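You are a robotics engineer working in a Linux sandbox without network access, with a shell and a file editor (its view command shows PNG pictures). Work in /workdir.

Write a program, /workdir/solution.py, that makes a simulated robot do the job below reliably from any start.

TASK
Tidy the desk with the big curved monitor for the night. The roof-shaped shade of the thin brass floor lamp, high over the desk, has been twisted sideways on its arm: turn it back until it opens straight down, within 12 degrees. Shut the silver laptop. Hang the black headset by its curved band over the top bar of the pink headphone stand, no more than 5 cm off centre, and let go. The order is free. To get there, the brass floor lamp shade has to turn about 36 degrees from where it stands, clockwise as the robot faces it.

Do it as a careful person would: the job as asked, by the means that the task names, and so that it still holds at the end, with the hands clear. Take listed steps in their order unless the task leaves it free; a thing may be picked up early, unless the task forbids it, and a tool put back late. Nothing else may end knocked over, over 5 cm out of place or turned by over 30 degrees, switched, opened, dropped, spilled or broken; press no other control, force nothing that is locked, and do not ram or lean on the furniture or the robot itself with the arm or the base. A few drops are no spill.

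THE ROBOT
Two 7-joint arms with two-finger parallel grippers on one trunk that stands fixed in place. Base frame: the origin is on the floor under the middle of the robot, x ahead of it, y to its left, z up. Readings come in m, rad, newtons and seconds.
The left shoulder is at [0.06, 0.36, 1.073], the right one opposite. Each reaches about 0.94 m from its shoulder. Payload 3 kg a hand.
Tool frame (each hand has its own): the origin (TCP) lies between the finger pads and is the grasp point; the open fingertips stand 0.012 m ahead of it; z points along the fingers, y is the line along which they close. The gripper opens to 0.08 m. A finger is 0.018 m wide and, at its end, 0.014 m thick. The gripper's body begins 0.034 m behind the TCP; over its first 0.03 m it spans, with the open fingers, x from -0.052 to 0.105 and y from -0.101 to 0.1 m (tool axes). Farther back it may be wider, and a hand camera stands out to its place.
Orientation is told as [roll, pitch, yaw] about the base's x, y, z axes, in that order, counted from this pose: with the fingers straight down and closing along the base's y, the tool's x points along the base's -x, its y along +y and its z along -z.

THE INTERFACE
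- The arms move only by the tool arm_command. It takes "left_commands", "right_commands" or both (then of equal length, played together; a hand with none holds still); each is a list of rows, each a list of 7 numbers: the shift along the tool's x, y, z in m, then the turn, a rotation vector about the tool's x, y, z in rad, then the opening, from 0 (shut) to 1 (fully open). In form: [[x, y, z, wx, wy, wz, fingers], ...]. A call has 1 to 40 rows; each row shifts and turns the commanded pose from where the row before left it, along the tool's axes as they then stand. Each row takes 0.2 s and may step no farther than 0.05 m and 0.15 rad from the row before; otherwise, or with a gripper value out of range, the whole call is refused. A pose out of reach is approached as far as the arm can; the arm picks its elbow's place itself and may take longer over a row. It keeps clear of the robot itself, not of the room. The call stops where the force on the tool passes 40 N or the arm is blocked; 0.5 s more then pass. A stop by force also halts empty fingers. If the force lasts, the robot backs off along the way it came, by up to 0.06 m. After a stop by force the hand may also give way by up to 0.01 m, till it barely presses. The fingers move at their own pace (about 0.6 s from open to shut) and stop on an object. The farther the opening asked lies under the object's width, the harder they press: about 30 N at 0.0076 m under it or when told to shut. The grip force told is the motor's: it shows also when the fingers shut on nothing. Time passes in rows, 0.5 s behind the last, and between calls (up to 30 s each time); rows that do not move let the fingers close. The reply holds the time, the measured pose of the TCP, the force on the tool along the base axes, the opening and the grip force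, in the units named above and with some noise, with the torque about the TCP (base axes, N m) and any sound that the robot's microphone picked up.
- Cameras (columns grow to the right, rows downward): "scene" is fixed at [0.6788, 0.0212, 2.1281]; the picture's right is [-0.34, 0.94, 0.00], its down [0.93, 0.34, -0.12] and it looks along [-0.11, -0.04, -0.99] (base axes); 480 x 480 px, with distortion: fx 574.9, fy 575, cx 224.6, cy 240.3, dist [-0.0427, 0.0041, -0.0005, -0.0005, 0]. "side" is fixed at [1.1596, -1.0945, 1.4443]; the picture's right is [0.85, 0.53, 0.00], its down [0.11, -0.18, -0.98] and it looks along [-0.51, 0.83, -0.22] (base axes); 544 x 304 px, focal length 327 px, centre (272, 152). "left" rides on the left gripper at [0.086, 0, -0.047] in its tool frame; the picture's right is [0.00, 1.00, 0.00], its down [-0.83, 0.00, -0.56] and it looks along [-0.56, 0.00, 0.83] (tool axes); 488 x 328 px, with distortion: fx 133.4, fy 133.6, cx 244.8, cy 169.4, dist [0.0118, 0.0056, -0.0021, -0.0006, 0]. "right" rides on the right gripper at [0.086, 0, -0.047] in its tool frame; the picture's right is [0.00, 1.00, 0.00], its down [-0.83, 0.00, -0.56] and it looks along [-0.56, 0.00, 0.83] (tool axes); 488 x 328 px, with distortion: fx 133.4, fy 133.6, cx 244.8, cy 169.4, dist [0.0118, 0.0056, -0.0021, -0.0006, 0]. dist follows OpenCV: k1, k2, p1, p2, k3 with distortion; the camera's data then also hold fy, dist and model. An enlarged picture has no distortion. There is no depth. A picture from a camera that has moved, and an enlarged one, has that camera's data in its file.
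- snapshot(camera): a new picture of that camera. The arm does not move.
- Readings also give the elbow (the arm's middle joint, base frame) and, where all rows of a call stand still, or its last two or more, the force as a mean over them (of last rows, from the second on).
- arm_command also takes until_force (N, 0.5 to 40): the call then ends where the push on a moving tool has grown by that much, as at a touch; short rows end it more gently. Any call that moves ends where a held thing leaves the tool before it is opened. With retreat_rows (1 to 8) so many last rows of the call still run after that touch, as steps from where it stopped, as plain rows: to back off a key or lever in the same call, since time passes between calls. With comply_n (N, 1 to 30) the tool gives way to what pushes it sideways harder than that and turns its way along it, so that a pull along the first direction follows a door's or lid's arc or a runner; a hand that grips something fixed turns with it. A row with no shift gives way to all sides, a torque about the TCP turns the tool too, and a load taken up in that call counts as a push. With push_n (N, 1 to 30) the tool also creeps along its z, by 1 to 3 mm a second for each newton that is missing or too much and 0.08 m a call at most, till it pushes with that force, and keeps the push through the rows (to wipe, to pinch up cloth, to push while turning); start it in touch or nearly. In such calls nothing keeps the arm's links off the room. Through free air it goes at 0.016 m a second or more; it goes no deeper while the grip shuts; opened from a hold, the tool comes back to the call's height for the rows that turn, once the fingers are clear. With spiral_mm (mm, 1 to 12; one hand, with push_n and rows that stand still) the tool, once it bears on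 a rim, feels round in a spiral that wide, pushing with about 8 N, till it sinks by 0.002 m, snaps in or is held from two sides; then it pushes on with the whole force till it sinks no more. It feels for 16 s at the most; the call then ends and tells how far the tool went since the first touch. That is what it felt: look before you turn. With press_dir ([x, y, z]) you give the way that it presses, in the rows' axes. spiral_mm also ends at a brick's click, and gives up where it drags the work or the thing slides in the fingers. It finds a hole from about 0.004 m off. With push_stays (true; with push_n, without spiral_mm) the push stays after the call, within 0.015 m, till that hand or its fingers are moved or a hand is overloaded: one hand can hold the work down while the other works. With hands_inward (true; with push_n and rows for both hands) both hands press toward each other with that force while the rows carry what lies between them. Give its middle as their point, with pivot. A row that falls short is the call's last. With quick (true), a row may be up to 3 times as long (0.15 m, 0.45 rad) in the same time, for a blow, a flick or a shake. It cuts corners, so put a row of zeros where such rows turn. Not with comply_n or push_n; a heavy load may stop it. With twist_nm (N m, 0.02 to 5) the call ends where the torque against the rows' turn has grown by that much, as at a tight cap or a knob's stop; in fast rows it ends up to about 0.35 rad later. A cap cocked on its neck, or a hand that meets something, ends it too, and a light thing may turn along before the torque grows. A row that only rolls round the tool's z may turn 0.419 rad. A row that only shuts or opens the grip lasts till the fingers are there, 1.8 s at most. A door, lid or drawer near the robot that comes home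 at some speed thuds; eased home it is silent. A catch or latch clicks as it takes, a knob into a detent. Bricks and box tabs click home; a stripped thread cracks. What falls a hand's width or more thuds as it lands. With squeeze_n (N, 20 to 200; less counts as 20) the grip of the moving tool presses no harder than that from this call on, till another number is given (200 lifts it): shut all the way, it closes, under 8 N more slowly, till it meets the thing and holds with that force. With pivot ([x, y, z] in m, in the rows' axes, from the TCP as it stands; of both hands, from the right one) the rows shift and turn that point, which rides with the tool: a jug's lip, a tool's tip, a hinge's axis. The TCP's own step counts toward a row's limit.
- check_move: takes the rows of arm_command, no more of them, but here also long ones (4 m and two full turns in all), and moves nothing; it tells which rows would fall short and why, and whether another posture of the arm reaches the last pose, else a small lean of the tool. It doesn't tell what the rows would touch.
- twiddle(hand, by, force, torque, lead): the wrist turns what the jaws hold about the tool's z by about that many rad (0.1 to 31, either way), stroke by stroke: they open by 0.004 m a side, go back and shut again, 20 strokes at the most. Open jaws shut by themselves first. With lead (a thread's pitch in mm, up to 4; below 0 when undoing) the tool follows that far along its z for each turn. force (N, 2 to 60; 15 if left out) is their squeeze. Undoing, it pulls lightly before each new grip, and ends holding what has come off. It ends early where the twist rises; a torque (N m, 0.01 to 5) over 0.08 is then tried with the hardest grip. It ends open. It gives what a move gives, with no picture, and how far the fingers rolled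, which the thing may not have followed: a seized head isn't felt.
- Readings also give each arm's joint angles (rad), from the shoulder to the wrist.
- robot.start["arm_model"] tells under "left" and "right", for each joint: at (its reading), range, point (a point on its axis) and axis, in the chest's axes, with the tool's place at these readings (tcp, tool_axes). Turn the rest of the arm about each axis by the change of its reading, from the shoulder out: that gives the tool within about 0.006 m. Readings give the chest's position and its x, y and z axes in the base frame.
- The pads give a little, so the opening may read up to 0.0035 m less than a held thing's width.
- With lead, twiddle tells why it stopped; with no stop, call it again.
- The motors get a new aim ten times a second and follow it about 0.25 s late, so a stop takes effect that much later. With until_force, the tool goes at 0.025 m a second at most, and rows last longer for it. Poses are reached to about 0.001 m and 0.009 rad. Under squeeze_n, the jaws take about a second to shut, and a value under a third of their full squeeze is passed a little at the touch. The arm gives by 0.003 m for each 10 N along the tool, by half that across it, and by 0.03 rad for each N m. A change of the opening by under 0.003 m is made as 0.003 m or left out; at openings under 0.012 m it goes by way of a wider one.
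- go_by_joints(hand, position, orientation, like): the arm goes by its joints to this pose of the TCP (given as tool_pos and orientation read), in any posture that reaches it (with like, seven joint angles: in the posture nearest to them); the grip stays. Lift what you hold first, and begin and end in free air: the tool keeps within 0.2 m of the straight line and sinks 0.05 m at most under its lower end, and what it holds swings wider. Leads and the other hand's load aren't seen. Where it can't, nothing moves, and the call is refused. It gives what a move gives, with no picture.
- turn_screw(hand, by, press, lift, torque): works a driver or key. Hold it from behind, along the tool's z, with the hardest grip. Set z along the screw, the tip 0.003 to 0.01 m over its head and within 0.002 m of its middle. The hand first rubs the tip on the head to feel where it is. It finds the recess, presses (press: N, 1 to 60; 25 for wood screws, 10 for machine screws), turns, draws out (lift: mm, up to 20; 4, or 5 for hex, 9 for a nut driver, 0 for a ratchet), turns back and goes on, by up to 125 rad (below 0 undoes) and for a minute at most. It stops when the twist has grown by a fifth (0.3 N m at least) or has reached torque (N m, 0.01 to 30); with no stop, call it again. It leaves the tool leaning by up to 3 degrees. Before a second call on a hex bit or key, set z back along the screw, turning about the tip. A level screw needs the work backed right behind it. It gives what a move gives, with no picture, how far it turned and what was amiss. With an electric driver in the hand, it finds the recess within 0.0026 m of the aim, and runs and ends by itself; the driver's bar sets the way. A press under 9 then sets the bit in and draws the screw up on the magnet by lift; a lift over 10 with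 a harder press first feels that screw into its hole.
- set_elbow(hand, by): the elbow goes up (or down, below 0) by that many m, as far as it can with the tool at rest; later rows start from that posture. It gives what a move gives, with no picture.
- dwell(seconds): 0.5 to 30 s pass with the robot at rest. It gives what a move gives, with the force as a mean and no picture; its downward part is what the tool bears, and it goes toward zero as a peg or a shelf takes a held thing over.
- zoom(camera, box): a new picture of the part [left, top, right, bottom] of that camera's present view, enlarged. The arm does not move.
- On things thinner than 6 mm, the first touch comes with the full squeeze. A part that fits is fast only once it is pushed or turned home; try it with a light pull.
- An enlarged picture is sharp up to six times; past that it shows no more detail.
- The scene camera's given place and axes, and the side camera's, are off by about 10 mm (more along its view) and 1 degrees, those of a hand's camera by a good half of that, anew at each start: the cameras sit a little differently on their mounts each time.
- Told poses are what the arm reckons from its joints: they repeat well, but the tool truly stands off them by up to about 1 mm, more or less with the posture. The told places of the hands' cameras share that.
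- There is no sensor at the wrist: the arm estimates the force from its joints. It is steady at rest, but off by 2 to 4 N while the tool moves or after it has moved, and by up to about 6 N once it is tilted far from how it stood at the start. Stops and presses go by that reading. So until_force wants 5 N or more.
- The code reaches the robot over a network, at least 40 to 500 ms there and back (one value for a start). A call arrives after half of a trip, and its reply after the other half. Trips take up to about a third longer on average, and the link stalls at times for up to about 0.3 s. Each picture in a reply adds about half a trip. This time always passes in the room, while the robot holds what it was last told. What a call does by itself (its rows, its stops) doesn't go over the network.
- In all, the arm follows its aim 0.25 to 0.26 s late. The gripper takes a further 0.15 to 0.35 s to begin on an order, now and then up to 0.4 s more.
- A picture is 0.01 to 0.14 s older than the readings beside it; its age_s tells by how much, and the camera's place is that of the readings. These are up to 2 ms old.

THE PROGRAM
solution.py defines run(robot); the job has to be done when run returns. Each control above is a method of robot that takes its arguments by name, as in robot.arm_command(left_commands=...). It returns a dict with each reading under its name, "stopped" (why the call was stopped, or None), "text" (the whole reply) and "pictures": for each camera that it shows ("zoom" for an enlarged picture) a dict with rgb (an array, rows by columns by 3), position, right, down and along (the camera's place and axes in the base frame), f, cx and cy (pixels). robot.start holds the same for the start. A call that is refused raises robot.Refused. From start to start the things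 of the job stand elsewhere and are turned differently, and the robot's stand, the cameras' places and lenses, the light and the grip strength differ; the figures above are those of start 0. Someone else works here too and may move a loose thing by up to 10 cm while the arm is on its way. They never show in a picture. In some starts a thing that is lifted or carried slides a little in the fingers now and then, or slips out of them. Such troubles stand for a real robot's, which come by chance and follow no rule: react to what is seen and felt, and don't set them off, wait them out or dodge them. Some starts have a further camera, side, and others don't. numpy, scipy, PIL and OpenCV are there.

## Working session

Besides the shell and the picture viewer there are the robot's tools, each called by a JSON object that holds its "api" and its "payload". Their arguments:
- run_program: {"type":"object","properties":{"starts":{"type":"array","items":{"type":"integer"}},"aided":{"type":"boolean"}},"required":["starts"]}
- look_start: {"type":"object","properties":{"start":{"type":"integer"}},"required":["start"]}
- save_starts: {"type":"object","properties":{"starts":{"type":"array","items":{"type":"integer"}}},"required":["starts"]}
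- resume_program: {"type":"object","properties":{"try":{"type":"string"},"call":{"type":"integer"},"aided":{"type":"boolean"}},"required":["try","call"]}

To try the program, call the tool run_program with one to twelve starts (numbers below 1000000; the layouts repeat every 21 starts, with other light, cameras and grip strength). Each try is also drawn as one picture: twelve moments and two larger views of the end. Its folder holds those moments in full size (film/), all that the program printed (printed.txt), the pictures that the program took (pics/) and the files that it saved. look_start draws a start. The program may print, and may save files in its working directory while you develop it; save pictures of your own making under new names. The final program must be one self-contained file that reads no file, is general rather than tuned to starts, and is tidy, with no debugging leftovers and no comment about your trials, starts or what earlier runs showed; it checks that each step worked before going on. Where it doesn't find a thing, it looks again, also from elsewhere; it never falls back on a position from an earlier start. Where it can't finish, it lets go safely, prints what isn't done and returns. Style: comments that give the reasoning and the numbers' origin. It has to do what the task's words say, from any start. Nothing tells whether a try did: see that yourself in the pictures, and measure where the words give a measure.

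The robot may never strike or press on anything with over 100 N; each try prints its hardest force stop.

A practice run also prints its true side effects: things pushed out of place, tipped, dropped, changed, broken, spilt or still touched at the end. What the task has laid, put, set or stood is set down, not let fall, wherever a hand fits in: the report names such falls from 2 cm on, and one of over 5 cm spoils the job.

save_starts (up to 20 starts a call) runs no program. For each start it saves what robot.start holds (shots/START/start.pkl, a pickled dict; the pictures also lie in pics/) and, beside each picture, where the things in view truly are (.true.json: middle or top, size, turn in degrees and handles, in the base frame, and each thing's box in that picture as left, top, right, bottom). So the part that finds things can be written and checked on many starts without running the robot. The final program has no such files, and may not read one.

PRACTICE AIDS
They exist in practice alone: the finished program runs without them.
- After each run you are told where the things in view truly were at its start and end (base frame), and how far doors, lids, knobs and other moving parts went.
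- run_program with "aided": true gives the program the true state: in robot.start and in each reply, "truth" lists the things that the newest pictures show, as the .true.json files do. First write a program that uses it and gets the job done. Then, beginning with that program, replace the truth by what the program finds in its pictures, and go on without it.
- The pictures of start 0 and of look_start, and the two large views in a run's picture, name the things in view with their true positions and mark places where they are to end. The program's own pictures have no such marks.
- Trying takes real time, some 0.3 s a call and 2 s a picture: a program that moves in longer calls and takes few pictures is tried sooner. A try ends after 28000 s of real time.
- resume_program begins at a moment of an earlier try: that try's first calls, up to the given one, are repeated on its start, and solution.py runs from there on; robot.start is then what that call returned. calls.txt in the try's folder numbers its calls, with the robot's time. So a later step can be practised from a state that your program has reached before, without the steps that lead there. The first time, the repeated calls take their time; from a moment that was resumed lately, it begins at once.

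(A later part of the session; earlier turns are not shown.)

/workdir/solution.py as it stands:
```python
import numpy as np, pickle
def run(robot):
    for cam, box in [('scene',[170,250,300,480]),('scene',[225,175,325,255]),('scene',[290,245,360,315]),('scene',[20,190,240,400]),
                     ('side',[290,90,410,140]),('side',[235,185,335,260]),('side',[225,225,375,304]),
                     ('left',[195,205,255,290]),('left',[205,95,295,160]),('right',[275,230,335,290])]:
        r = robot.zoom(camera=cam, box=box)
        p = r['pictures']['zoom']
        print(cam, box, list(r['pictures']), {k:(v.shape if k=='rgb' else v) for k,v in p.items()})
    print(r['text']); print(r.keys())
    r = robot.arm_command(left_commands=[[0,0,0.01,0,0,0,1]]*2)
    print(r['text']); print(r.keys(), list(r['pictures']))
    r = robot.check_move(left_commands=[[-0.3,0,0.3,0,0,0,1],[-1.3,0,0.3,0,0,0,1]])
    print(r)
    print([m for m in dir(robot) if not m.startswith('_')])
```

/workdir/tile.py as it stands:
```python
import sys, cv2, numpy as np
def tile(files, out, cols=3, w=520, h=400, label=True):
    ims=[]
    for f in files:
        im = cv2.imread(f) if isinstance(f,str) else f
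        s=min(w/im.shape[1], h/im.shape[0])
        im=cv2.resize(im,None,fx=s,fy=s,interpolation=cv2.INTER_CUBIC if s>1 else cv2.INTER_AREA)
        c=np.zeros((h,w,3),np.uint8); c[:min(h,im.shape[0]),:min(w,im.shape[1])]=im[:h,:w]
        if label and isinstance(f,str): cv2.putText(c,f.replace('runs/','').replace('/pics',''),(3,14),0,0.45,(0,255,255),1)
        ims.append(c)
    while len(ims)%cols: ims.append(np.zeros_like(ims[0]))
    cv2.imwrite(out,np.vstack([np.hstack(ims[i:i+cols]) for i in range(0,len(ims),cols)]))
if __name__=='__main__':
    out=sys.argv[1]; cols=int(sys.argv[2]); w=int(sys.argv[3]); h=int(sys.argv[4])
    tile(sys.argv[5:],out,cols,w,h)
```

View /workdir/view/a.png

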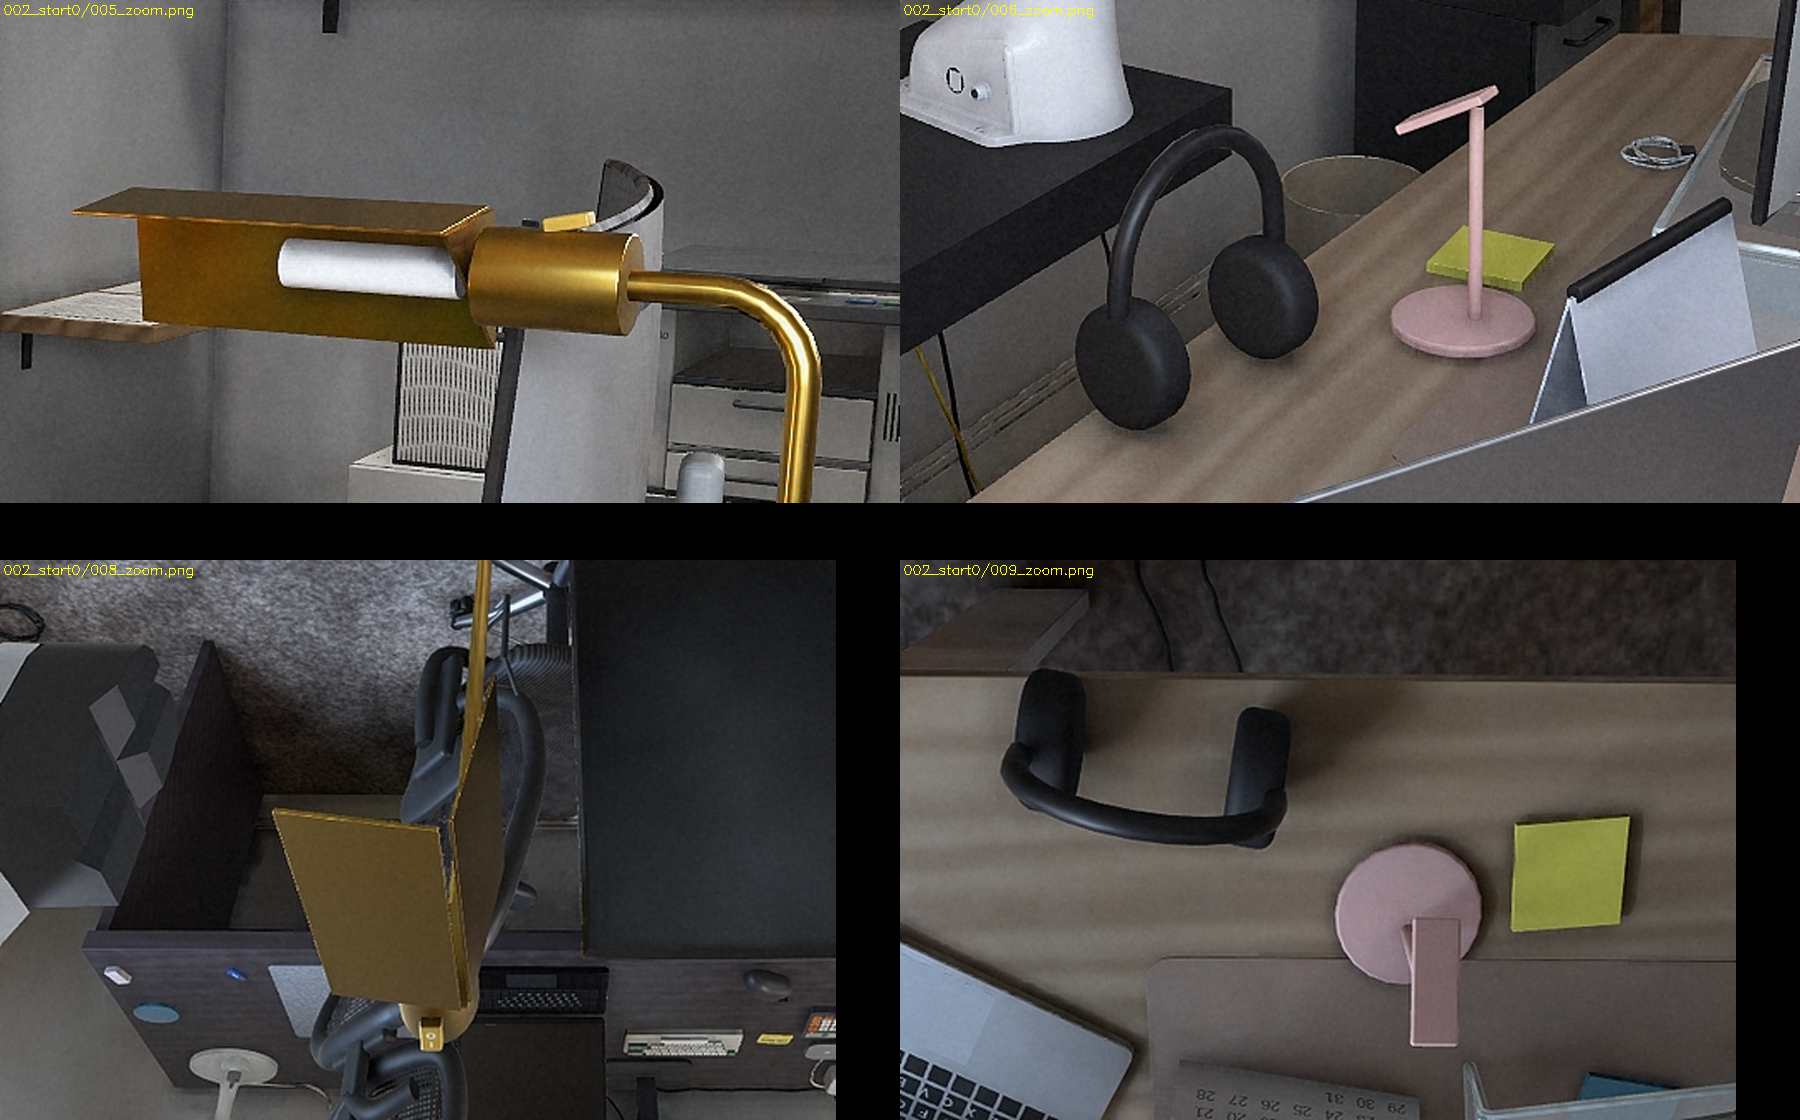

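```bash
cd /workdir; cat > lib_dev.py <<'EOF'
import numpy as np, cv2, pickle
from scipy.spatial.transform import Rotation as Rot
R0 = np.diag([-1., 1., -1.])
D = np.radians
def rpy(r, p, y):
    return Rot.from_euler('xyz', [r, p, y], degrees=True).as_matrix() @ R0
def project(pic, P):
    q = (np.atleast_2d(P) - pic['position']) @ np.array([pic['right'], pic['down'], pic['along']]).T
    return np.c_[pic['f']*q[:,0]/q[:,2]+pic['cx'], pic['f']*q[:,1]/q[:,2]+pic['cy']]
class Arm:
    def __init__(s, robot, hand, shared):
        s.robot, s.hand, s.sh = robot, hand, shared
        s.open = min(1.0, shared['r'][hand+'_finger_gap']/0.08)
    def get(s, k): return np.array(s.sh['r'][s.hand+'_'+k])
    @property
    def p(s): return s.get('tool_pos')
    @property
    def R(s): return Rot.from_euler('xyz', s.get('orientation')).as_matrix() @ R0
    def rows(s, poses, step=0.04, turn=0.14):
        p, R = s.p, s.R; rows = []
        for p1, R1 in poses:
            p1 = np.array(p1, float)
            w = Rot.from_matrix(R.T @ R1).as_rotvec()
            n = int(max(1, np.ceil(np.linalg.norm(p1-p)/step), np.ceil(np.linalg.norm(w)/turn)))
            d = (p1-p)/n; dR = Rot.from_rotvec(w/n).as_matrix()
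            for _ in range(n):
                rows.append([*map(float, R.T@d), *map(float, w/n), float(s.open)]); R = R@dR
            p = p1
        return rows
    def cmd(s, rows, **kw):
        for i in range(0, len(rows), 40):
            r = s.robot.arm_command(**{s.hand+'_commands': rows[i:i+40]}, **kw); s.sh['r'] = r
            if r['stopped']: print('STOPPED', r['stopped']); break
        return r
    def path(s, poses, step=0.04, turn=0.14, **kw):
        r = s.cmd(s.rows(poses, step, turn), **kw)
        e = np.linalg.norm(s.p-poses[-1][0]); a = np.linalg.norm(Rot.from_matrix(s.R.T@poses[-1][1]).as_rotvec())
        print(s.hand, 't', r['time'], 'p', s.p, 'err %.4f %.3f'%(e, a), 'F', s.get('contact_force'), 'M', s.get('moment'), 'gap', s.get('finger_gap'), 'q', s.get('joint angles'), 'el', s.get('elbow'))
        return r
    def move(s, p, R=None, **kw):
        return s.path([(np.array(p, float), s.R if R is None else R)], **kw)
    def grip(s, o, n=1, **kw):
        s.open = o
        r = s.cmd([[0,0,0,0,0,0,o]]*n, **kw)
        print(s.hand, 'grip', s.get('finger_gap'), s.get('grasp_force'), 'F', s.get('contact_force'), 'M', s.get('moment'), s.p)
        return r
    def snap(s):
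        return s.robot.snapshot(camera=s.hand)['pictures'][s.hand]
    def look(s, P, size):
        return look(s.robot, s.hand, P, size, s.cam())
    def cam(s):
        R, p = s.R, s.p
        return dict(position=p+R@[0.086,0,-0.047], right=R@[0,1,0], down=R@[-0.8273,0,-0.5617], along=R@[-0.5617,0,0.8273], f=133.4, cx=244.8, cy=169.4, wh=(488,328))
def look(robot, name, P, size, pic=None):
    if pic is None: pic = robot.start['pictures'][name]
    W, H = pic['wh'] if 'wh' in pic else pic['rgb'].shape[1::-1]
    P = np.array(P, float)
    u = project(pic, P + size/2*np.vstack([np.eye(3), -np.eye(3)]))
    box = [max(0, u[:,0].min()), max(0, u[:,1].min()), min(W, u[:,0].max()), min(H, u[:,1].max())]
    try:
        return robot.zoom(camera=name, box=[int(b) for b in box])['pictures']['zoom']
    except robot.Refused as e:
        print('zoom refused', box, e)
def truth(r):
    return {t['name']: t for t in r['truth']}
EOF
cat > mk.sh <<'EOF'
#!/bin/bash
# builds a throw-away solution.py from the dev helpers and an experiment file
cat lib_dev.py "$1" > solution.py
EOF
chmod +x mk.sh
cat > e1.py <<'EOF'
def run(robot):
    sh = {'r': robot.start}
    L, Rr = Arm(robot,'left',sh), Arm(robot,'right',sh)
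    lamp=[0.68,0.06,1.31]; stand=[0.528,0.22,0.82]; hs=[0.417,0.048,0.81]; lap=[0.72,-0.22,0.82]
    Rr.move([0.33,-0.42,1.40], rpy(0,0,0))
    Rr.snap(); Rr.look(lap,0.5)
    for p,o in [([0.42,0.20,1.48],(0,-15,-20)),([0.48,0.06,1.40],(0,-45,0)),([0.50,0.06,1.33],(0,-60,0)),([0.50,0.17,1.30],(0,-60,-35))]:
        L.move(p, rpy(*o)); L.snap(); L.look(lamp,0.24)
    for p,o in [([0.40,0.22,1.10],(0,0,0)),([0.38,0.15,1.0],(0,-10,0)),([0.50,0.36,1.02],(0,0,-75)),([0.50,0.42,0.92],(25*-1,0,0))]:
        R = rpy(*o) if o[0]==0 else rpy(0,-35,-90)
        L.move(p, R); L.snap(); L.look(stand,0.22); L.look(hs,0.24)
    L.move([0.40,0.42,1.15], rpy(0,0,0))
    for p,o in [([0.50,-0.20,1.15],(0,0,-28)),([0.52,-0.12,1.02],(0,-20,-28)),([0.55,-0.40,1.10],(0,-10,40))]:
        Rr.move(p, rpy(*o)); Rr.snap(); Rr.look(lap,0.5)
    Rr.move([0.42,-0.15,1.0], rpy(0,-20,85)); Rr.snap(); Rr.look(hs,0.24); Rr.look(stand,0.22)
    Rr.move([0.44,-0.04,1.08], rpy(0,10,85)); Rr.snap(); Rr.look(hs,0.24); Rr.look(stand,0.22)
EOF
./mk.sh e1.py
```

```text
(no output)
```

{"api": "run_program", "payload": {"starts": [0], "aided": true}}

```text
start 0: the program ran to its end; ended at 46 s after 49 calls; force stops 0; side effects: none; picture: runs/003_start0/film.png
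truly, at the start (base frame, m): brass floor lamp shade middle [0.711, 0.067, 1.32], turned to -36.0 degrees (shut -40.0, open 40.0); silver laptop lid middle [0.785, -0.242, 0.844], turned to 104.1 degrees (shut 0.0, open 130.0); headset middle [0.417, 0.048, 0.813], turned -9.0 degrees; headphone stand middle [0.528, 0.22, 0.812], turned -90.0 degrees
truly, at the end (base frame, m): brass floor lamp shade middle [0.711, 0.067, 1.32], turned to -36.0 degrees (shut -40.0, open 40.0); silver laptop lid middle [0.785, -0.242, 0.844], turned to 104.1 degrees (shut 0.0, open 130.0); headset middle [0.417, 0.048, 0.813], turned -9.0 degrees; headphone stand middle [0.528, 0.22, 0.812], turned -90.0 degrees; curved monitor middle [0.735, 0.494, 1.06], turned -79.0 degrees; silver laptop middle [0.66, -0.175, 0.726], turned -118.0 degrees; desk calendar middle [0.7, 0.14, 0.79], turned -100.0 degrees; sticky note pad middle [0.5, 0.33, 0.724], turned -175.0 degrees
truly, parts that move: brass floor lamp shade turns from -40 (shut) to 40 (open) degrees: -36 at the start, -36 to -36 on the way, -36 at the end; silver laptop lid turns from 0 (shut) to 130 (open) degrees: 104.1 at the start, 104.1 to 104.1 on the way, 104.1 at the end; brass floor lamp switch turns from -12 (shut) to 12 (open) degrees: -12 at the start, -12 to -12 on the way, -12 at the end; silver laptop power button slides from 0 (shut) to 2 (open) mm: -0 at the start, -0 to -0 on the way, -0 at the end; mist diffuser lid turns from 0 (shut) to 100 (open) degrees: -0 at the start, -0 to -0 on the way, -0 at the end; mist diffuser mist button slides from 0 (shut) to 2 (open) mm: -0 at the start, -0 to -0 on the way, -0 at the end
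038  1.435 -0.038  1.824  0.086] el [0.027  0.3809 1.3969]
left t 6.7 p [0.4799 0.0608 1.4005] err 0.0009 0.006 F [ 0.2 -1.  -2.2] M [-0.03  0.03  0.09] gap 0.0801 q [ 0.356 -0.428  0.311  1.908 -0.398  1.038  0.782] el [-0.0051  0.3571  1.393 ]
left t 8.5 p [0.5014 0.0599 1.3296] err 0.0015 0.004 F [-0.8 -0.1 -2.2] M [ 0.   -0.06  0.11] gap 0.0801 q [ 0.248 -0.497  0.365  2.225 -0.719  0.607  1.084] el [-0.0281  0.3519  1.3878]
left t 11.7 p [0.4989 0.1691 1.2999] err 0.0014 0.009 F [-0.3 -1.9 -0.8] M [0.   0.4  0.26] gap 0.0801 q [ 0.901 -0.756 -0.48   2.552 -0.421  0.248  0.096] el [-0.012  0.512  1.353]
left t 15.8 p [0.4    0.2209 1.1003] err 0.0009 0.007 F [ 0.3 -1.1  0.6] M [-0.07  0.01  0.2 ] gap 0.0801 q [ 0.735 -0.613 -0.304  2.553 -0.188  1.19   0.55 ] el [-0.0112  0.4569  1.3769]
left t 18.7 p [0.3793 0.1504 0.9997] err 0.0009 0.006 F [-0.3 -0.5 -2.1] M [0.01 0.16 0.3 ] gap 0.0801 q [ 0.742 -0.483 -0.145  2.789 -0.255  0.707  0.794] el [0.0131 0.419  1.3911]
left t 22.7 p [0.5009 0.3598 1.0207] err 0.0012 0.006 F [-0.6 -0.3  0. ] M [ 0.04  0.04 -0.09] gap 0.0801 q [ 0.911 -0.405 -0.885  2.48  -0.38   0.956 -1.021] el [0.0629 0.46   1.3839]
left t 25.4 p [0.5005 0.4186 0.9202] err 0.0015 0.006 F [-1.5 -1.6 -0.4] M [-0.08  0.26  0.33] gap 0.0801 q [ 1.33  -0.668 -1.677  2.468 -0.119  0.812 -1.784] el [0.0911 0.577  1.315 ]
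left t 29.6 p [0.399  0.4201 1.1493] err 0.0012 0.008 F [ 0.  -1.3 -1.5] M [-0.04  0.03 -0.24] gap 0.0801 q [ 0.185 -0.721 -0.283  2.499 -0.194  1.344  0.021] el [-0.082  0.41   1.363]
right t 32.4 p [ 0.4989 -0.2011  1.1496] err 0.0016 0.004 F [-1.4 -0.5  1.6] M [ 0.06 -0.11 -0.01] gap 0.0801 q [ 0.438 -0.288 -0.08   2.178 -0.023  1.257  0.857] el [ 0.0529 -0.3709  1.3989]
right t 35.3 p [ 0.5215 -0.1202  1.0202] err 0.0015 0.003 F [ 0.4 -0.9  2. ] M [-0.05  0.21  0.23] gap 0.0801 q [ 0.424 -0.091  0.115  2.37  -0.438  0.723  1.339] el [ 0.1039 -0.3301  1.3949]
right t 39.4 p [ 0.5502 -0.3983  1.1008] err 0.0019 0.003 F [-1.1 -0.5  1.3] M [ 0.   -0.04  0.16] gap 0.0801 q [ 0.506 -0.307 -0.583  2.307 -0.054  0.965 -0.737] el [ 0.056  -0.414   1.3951]
right t 42.4 p [ 0.419  -0.1499  0.999 ] err 0.0014 0.005 F [-1.9 -0.3  2.1] M [-0.01 -0.21  0.17] gap 0.0801 q [ 0.944 -0.417 -0.506  2.728  0.164  0.609 -1.152] el [ 0.056  -0.4341  1.3912]
right t 45.0 p [ 0.4398 -0.0413  1.0805] err 0.0014 0.005 F [ 1.5 -1.5  1.4] M [ 0.31  0.19 -0.04] gap 0.0801 q [ 0.939 -0.089 -0.192  2.124 -0.145  1.237 -0.682] el [ 0.104  -0.3268  1.395 ]
```

```bash
cd /workdir; ls runs/003_start0/pics/*.png | xargs -n1 basename | tr '\n' ' '; python3 tile.py view/a.png 4 488 328 $(ls runs/003_start0/pics/*.png | sed -n 5,20p);  python3 tile.py view/b.png 4 488 328 $(ls runs/003_start0/pics/*.png | sed -n 21,40p)
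```

```text
000_left.png 000_right.png 000_scene.png 000_side.png 002_right.png 003_zoom.png 005_left.png 006_zoom.png 009_left.png 010_zoom.png 012_left.png 013_zoom.png 015_left.png 017_zoom.png 019_left.png 020_zoom.png 021_zoom.png 024_left.png 025_zoom.png 026_zoom.png 029_left.png 030_zoom.png 031_zoom.png 033_left.png 034_zoom.png 035_zoom.png 039_right.png 040_zoom.png 043_right.png 044_zoom.png 046_right.png 047_zoom.png 050_right.png 051_zoom.png 052_zoom.png 054_right.png 055_zoom.png 056_zoom.png 
```

View /workdir/view/a.png

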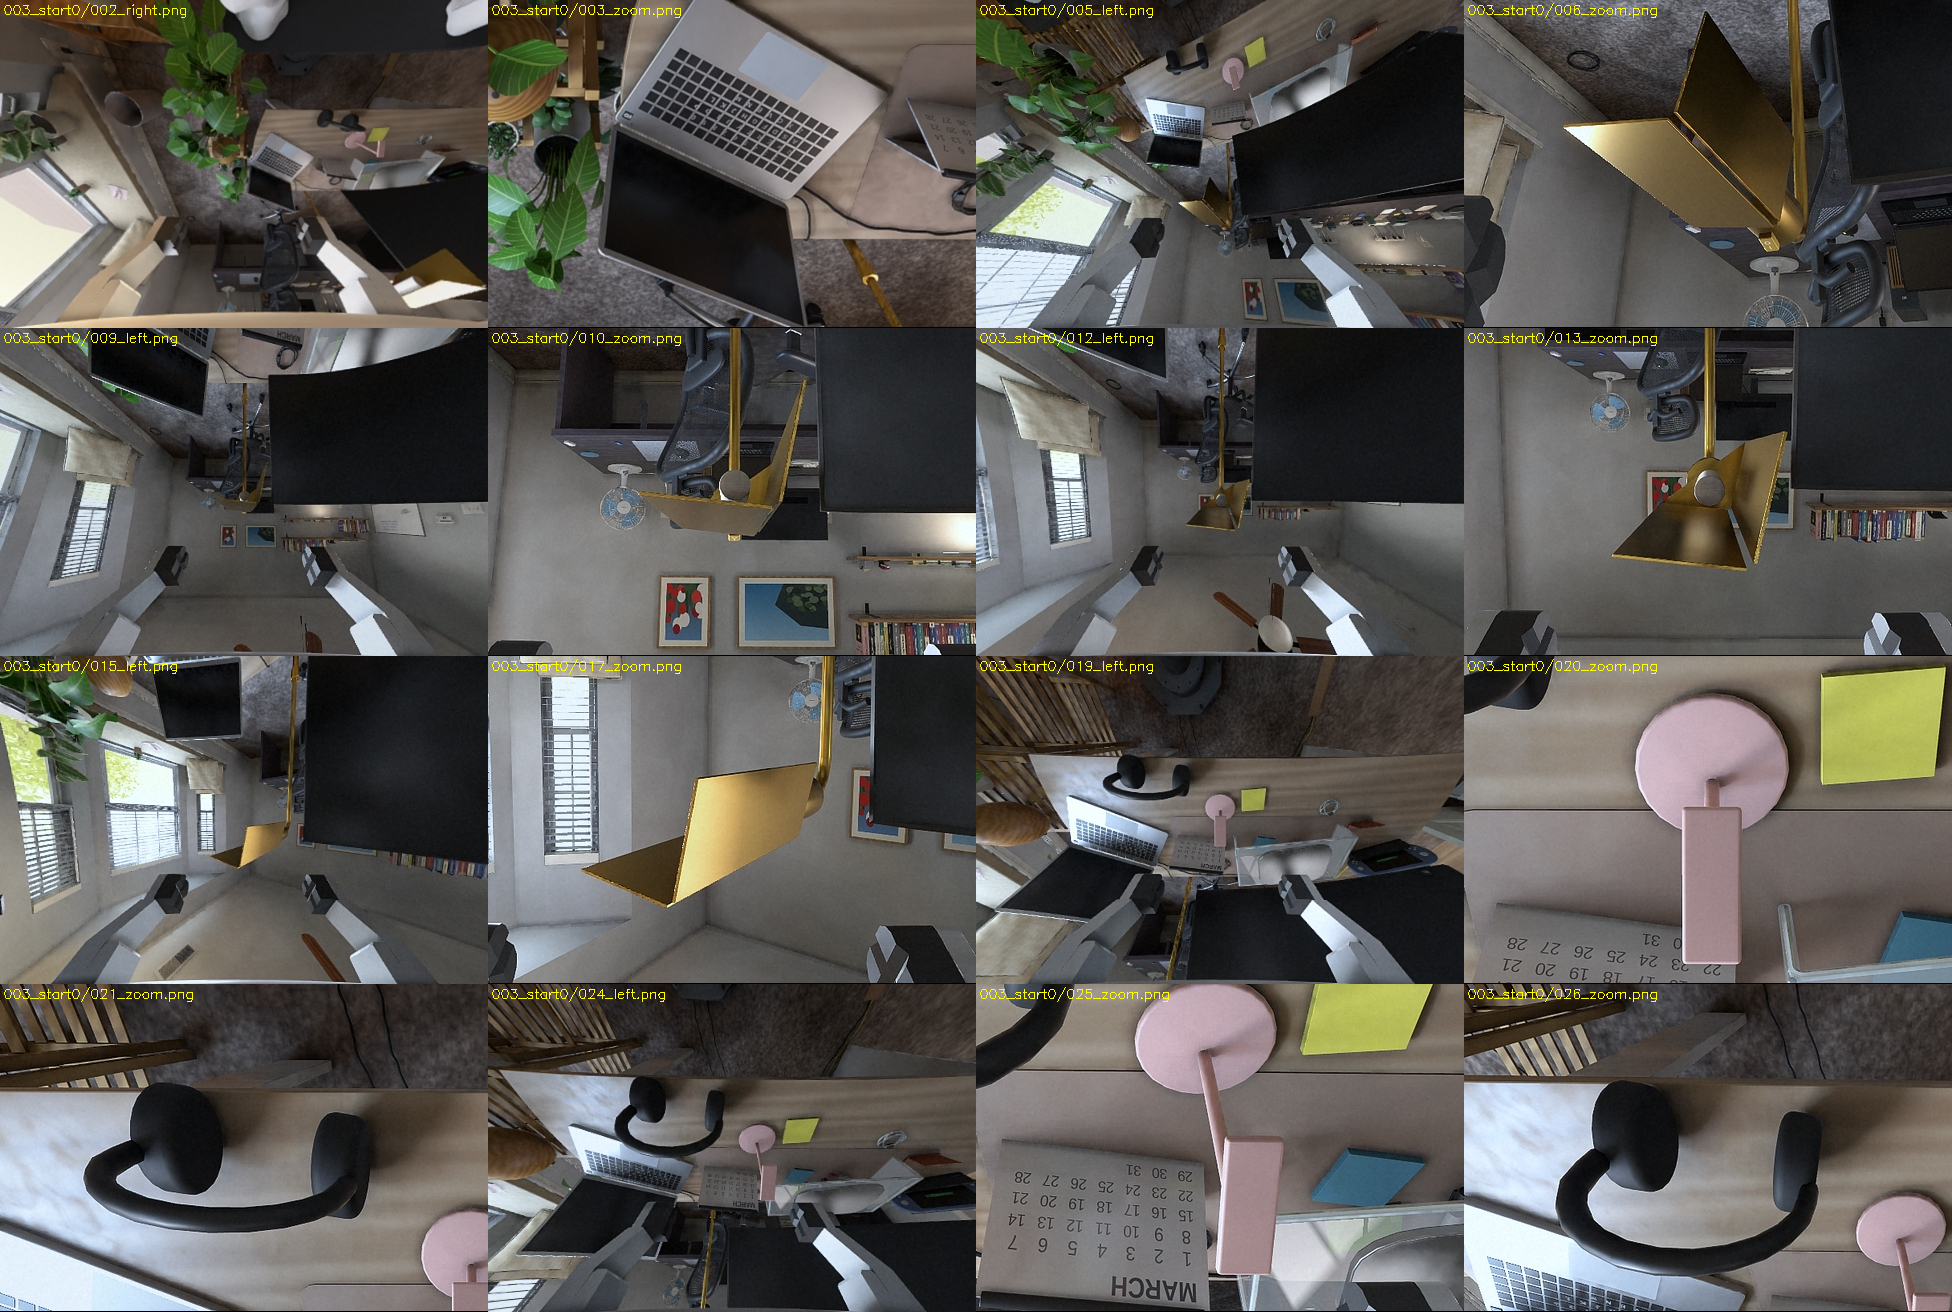

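View /workdir/view/b.png

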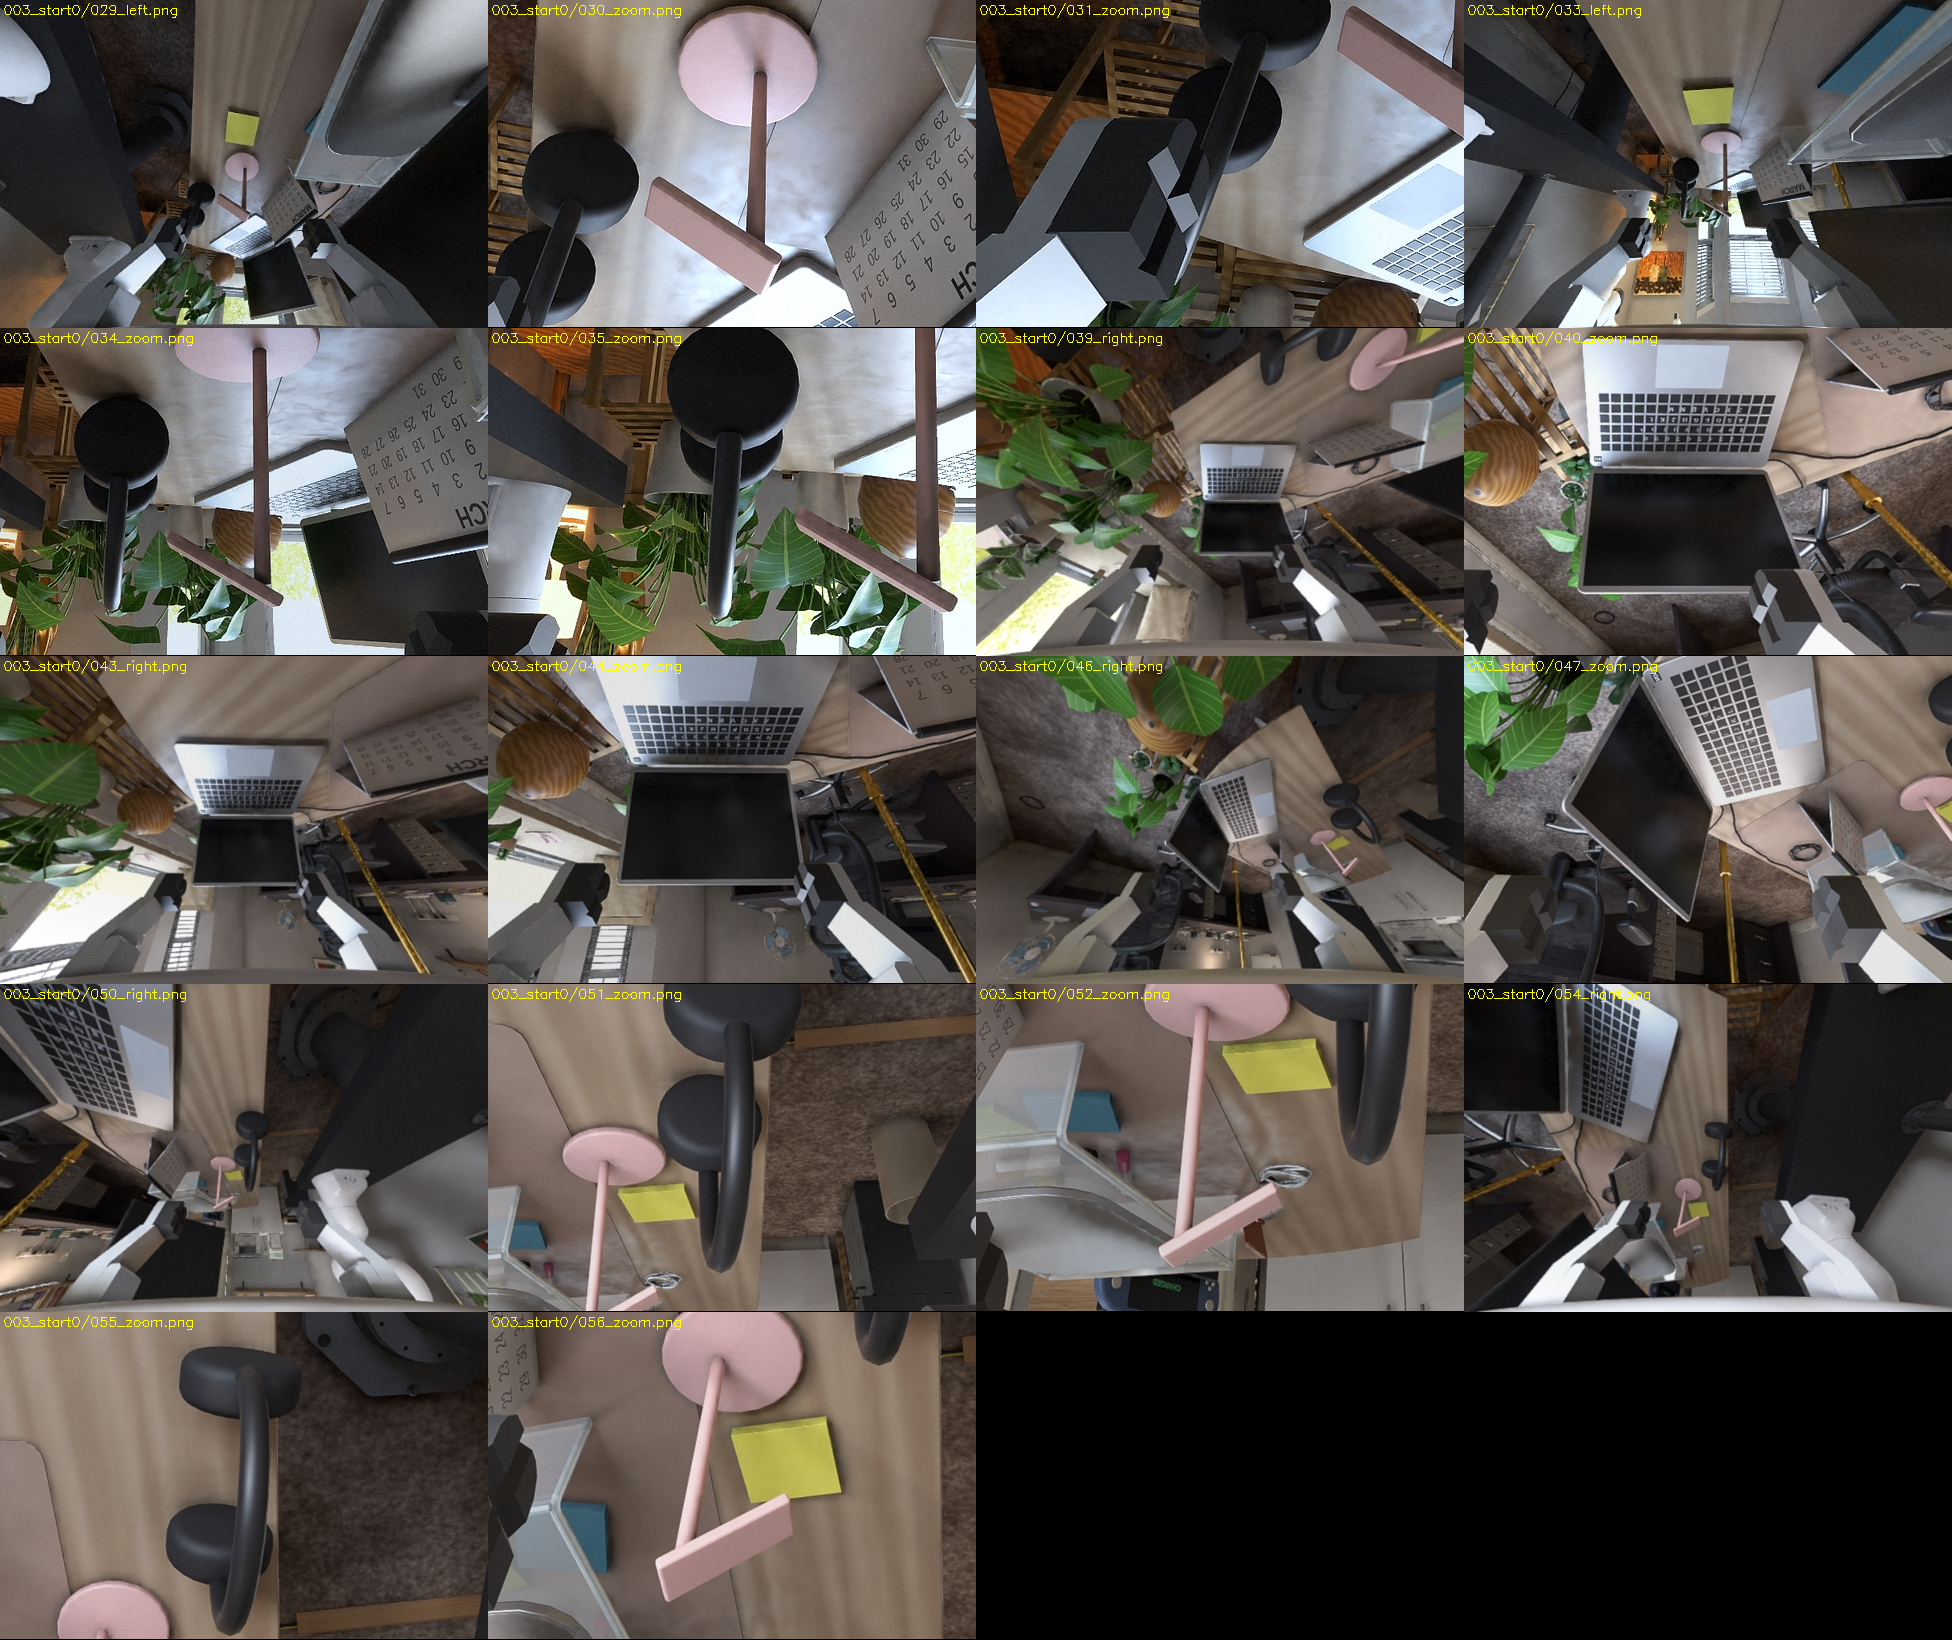

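```bash
cd /workdir; cat > off.py <<'EOF'
import numpy as np, cv2, json, glob, os
from scipy.spatial.transform import Rotation as Rot
from scipy.optimize import least_squares
def load(f):
    j=json.load(open(f.replace('.png','.json')))
    p={k:(np.array(v) if isinstance(v,list) else v) for k,v in j.items()}
    p['rgb']=cv2.imread(f)[:,:,::-1].copy(); p['file']=f
    return p
def frame(p, d=np.zeros(6)):
    R=np.array([p['right'],p['down'],p['along']]).T
    U,_,Vt=np.linalg.svd(R); R=U@Vt
    return p['position']+R@d[:3], R@Rot.from_rotvec(d[3:]).as_matrix()
def Kmat(p): return np.array([[p['f'],0,p['cx']],[0,p.get('fy',p['f']),p['cy']],[0,0,1.]])
def norm_pts(p,uv,off=0.0):
    uv=np.array(uv,float).reshape(-1,1,2)+off
    x=cv2.undistortPointsIter(uv,Kmat(p),p.get('dist',np.zeros(5)),None,None,(3,30,1e-9)).reshape(-1,2)
    x=np.c_[x,np.ones(len(x))]
    return x/np.linalg.norm(x,axis=1,keepdims=True)
def proj(p,P,d=np.zeros(6),off=0.0):
    c,R=frame(p,d); q=(np.atleast_2d(P)-c)@R
    return cv2.projectPoints(q.astype(float),np.zeros(3),np.zeros(3),Kmat(p),p.get('dist',np.zeros(5)))[0].reshape(-1,2)-off
def triang(obs,off=0.0):
    A=np.zeros((3,3));b=np.zeros(3)
    for p,uv,d in obs:
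        c,R=frame(p,d); r=R@norm_pts(p,[uv],off)[0]; M=np.eye(3)-np.outer(r,r); A+=M;b+=M@c
    X=np.linalg.solve(A,b)
    return X,[float(np.round(np.linalg.norm(proj(p,X,d,off)[0]-uv),1)) for p,uv,d in obs]
def handeye(pics,off=0.0,verbose=True):
    sift=cv2.SIFT_create(contrastThreshold=0.015)
    F=[]
    for p in pics:
        g=cv2.cvtColor(p['rgb'],cv2.COLOR_RGB2GRAY)
        g=cv2.createCLAHE(2.0,(4,4)).apply(g)
        k,dsc=sift.detectAndCompute(g,None)
        uv=np.array([x.pt for x in k])-0.25
        F.append((norm_pts(p,uv,off),dsc))
    M=[]
    bf=cv2.BFMatcher()
    for i in range(len(pics)):
        for j in range(i):
            if np.linalg.norm(pics[i]['position']-pics[j]['position'])<0.03: continue
            m=[a for a,b in bf.knnMatch(F[i][1],F[j][1],k=2) if a.distance<0.75*b.distance]
            if len(m)<5: continue
            M.append((i,j,F[i][0][[a.queryIdx for a in m]],F[j][0][[a.trainIdx for a in m]]))
    def res(d):
        fr=[frame(p,d) for p in pics]; out=[]
        for i,j,a,b in M:
            ra,rb=a@fr[i][1].T,b@fr[j][1].T; t=fr[j][0]-fr[i][0]; t/=np.linalg.norm(t)
            na,nb=np.cross(t,ra),np.cross(t,rb)
            out.append((na*rb).sum(1)/np.sqrt((na**2).sum(1)+(nb**2).sum(1)+1e-4))
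        return np.concatenate(out)
    d=np.zeros(6)
    for s in (0.02,0.005,0.002,0.001):
        keep=np.abs(res(d))<4*s
        r=least_squares(lambda d:res(d)[keep]/s,d,loss='cauchy',x_scale=0.01); d=r.x
    cov=np.linalg.inv(r.jac.T@r.jac)
    if verbose: print('n',keep.sum(),len(keep),'d',np.round(d*1000,2),'sd',np.round(np.sqrt(np.diag(cov))*1000,2),'med',np.median(np.abs(res(d)[keep]))*1000)
    return d
EOF
python3 -c "
from off import *
for h in ['left','right']:
    pics=[load(f) for f in sorted(glob.glob(f'runs/003_start0/pics/*_{h}.png'))]
    for off in (0,0.5):
        d=handeye(pics,off)
    handeye(pics[::2],0.5); handeye(pics[1::2],0.5)
"

```

```text
n 229 1183 d [ 3.71 10.91 16.25 -4.84  2.98 -3.84] sd [0.57 0.93 0.63 0.55 1.05 0.79] med 1.1486848280225632
n 231 1183 d [ 2.22  6.52 18.95 -1.23  1.24 -3.56] sd [0.74 0.55 0.45 0.66 1.36 0.8 ] med 1.1875392945997039
n 29 268 d [-2.01 54.67 11.09  0.77 58.88  3.74] sd [0.75 1.03 0.59 1.74 1.72 1.95] med 1.106297225033802
n 21 164 d [ 15.89  13.34   3.91   1.03 -40.84  25.02] sd [1.12 1.86 0.98 0.91 2.72 1.68] med 0.8944765047366102
n 304 936 d [ 2.74  1.9   3.19 -3.85 15.7  -8.28] sd [0.08 0.62 0.73 0.83 0.52 0.67] med 0.9344170932436419
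n 303 936 d [ 2.78  2.    3.06 -0.9  12.78 -9.4 ] sd [0.07 0.55 0.65 0.68 0.49 0.67] med 0.9567233198593763
n 59 232 d [  2.66  -9.03  10.24  -4.36  13.35 -14.3 ] sd [0.2  2.39 4.36 1.2  1.82 3.49] med 1.2615227527186155
n 11 87 d [ 49.5  -73.94  67.71  60.66 -92.46  82.23] sd [1.68 3.46 3.32 1.37 1.72 2.46] med 0.5039091369604463
```

```bash
cd /workdir; cat > evid.py <<'EOF'
from off import *
from tile import tile
import sys
fs=['runs/003_start0/pics/%03d_zoom.png'%i for i in (20,25,30,34,52,56)]+['runs/003_start0/pics/%03d_zoom.png'%i for i in (6,10,13,17)]
ims=[]
for f in fs:
    p=load(f); x=np.log(cv2.GaussianBlur(p['rgb'].astype(np.float32),(0,0),1)+8)
    r,g,b=x[...,0],x[...,1],x[...,2]
    pink=(r-g)-0.8*np.abs(g-b)
    brass=np.minimum(g-b,3*(r-g)+0.2)
    e=pink*3 if f in fs[:6] else brass
    ims+= [p['rgb'][:,:,::-1].copy(), cv2.cvtColor(np.clip(e*255+60,0,255).astype(np.uint8),cv2.COLOR_GRAY2BGR)]
tile(ims,'view/a.png',4,440,295)
EOF
python3 evid.py
```

```text
(no output)
```

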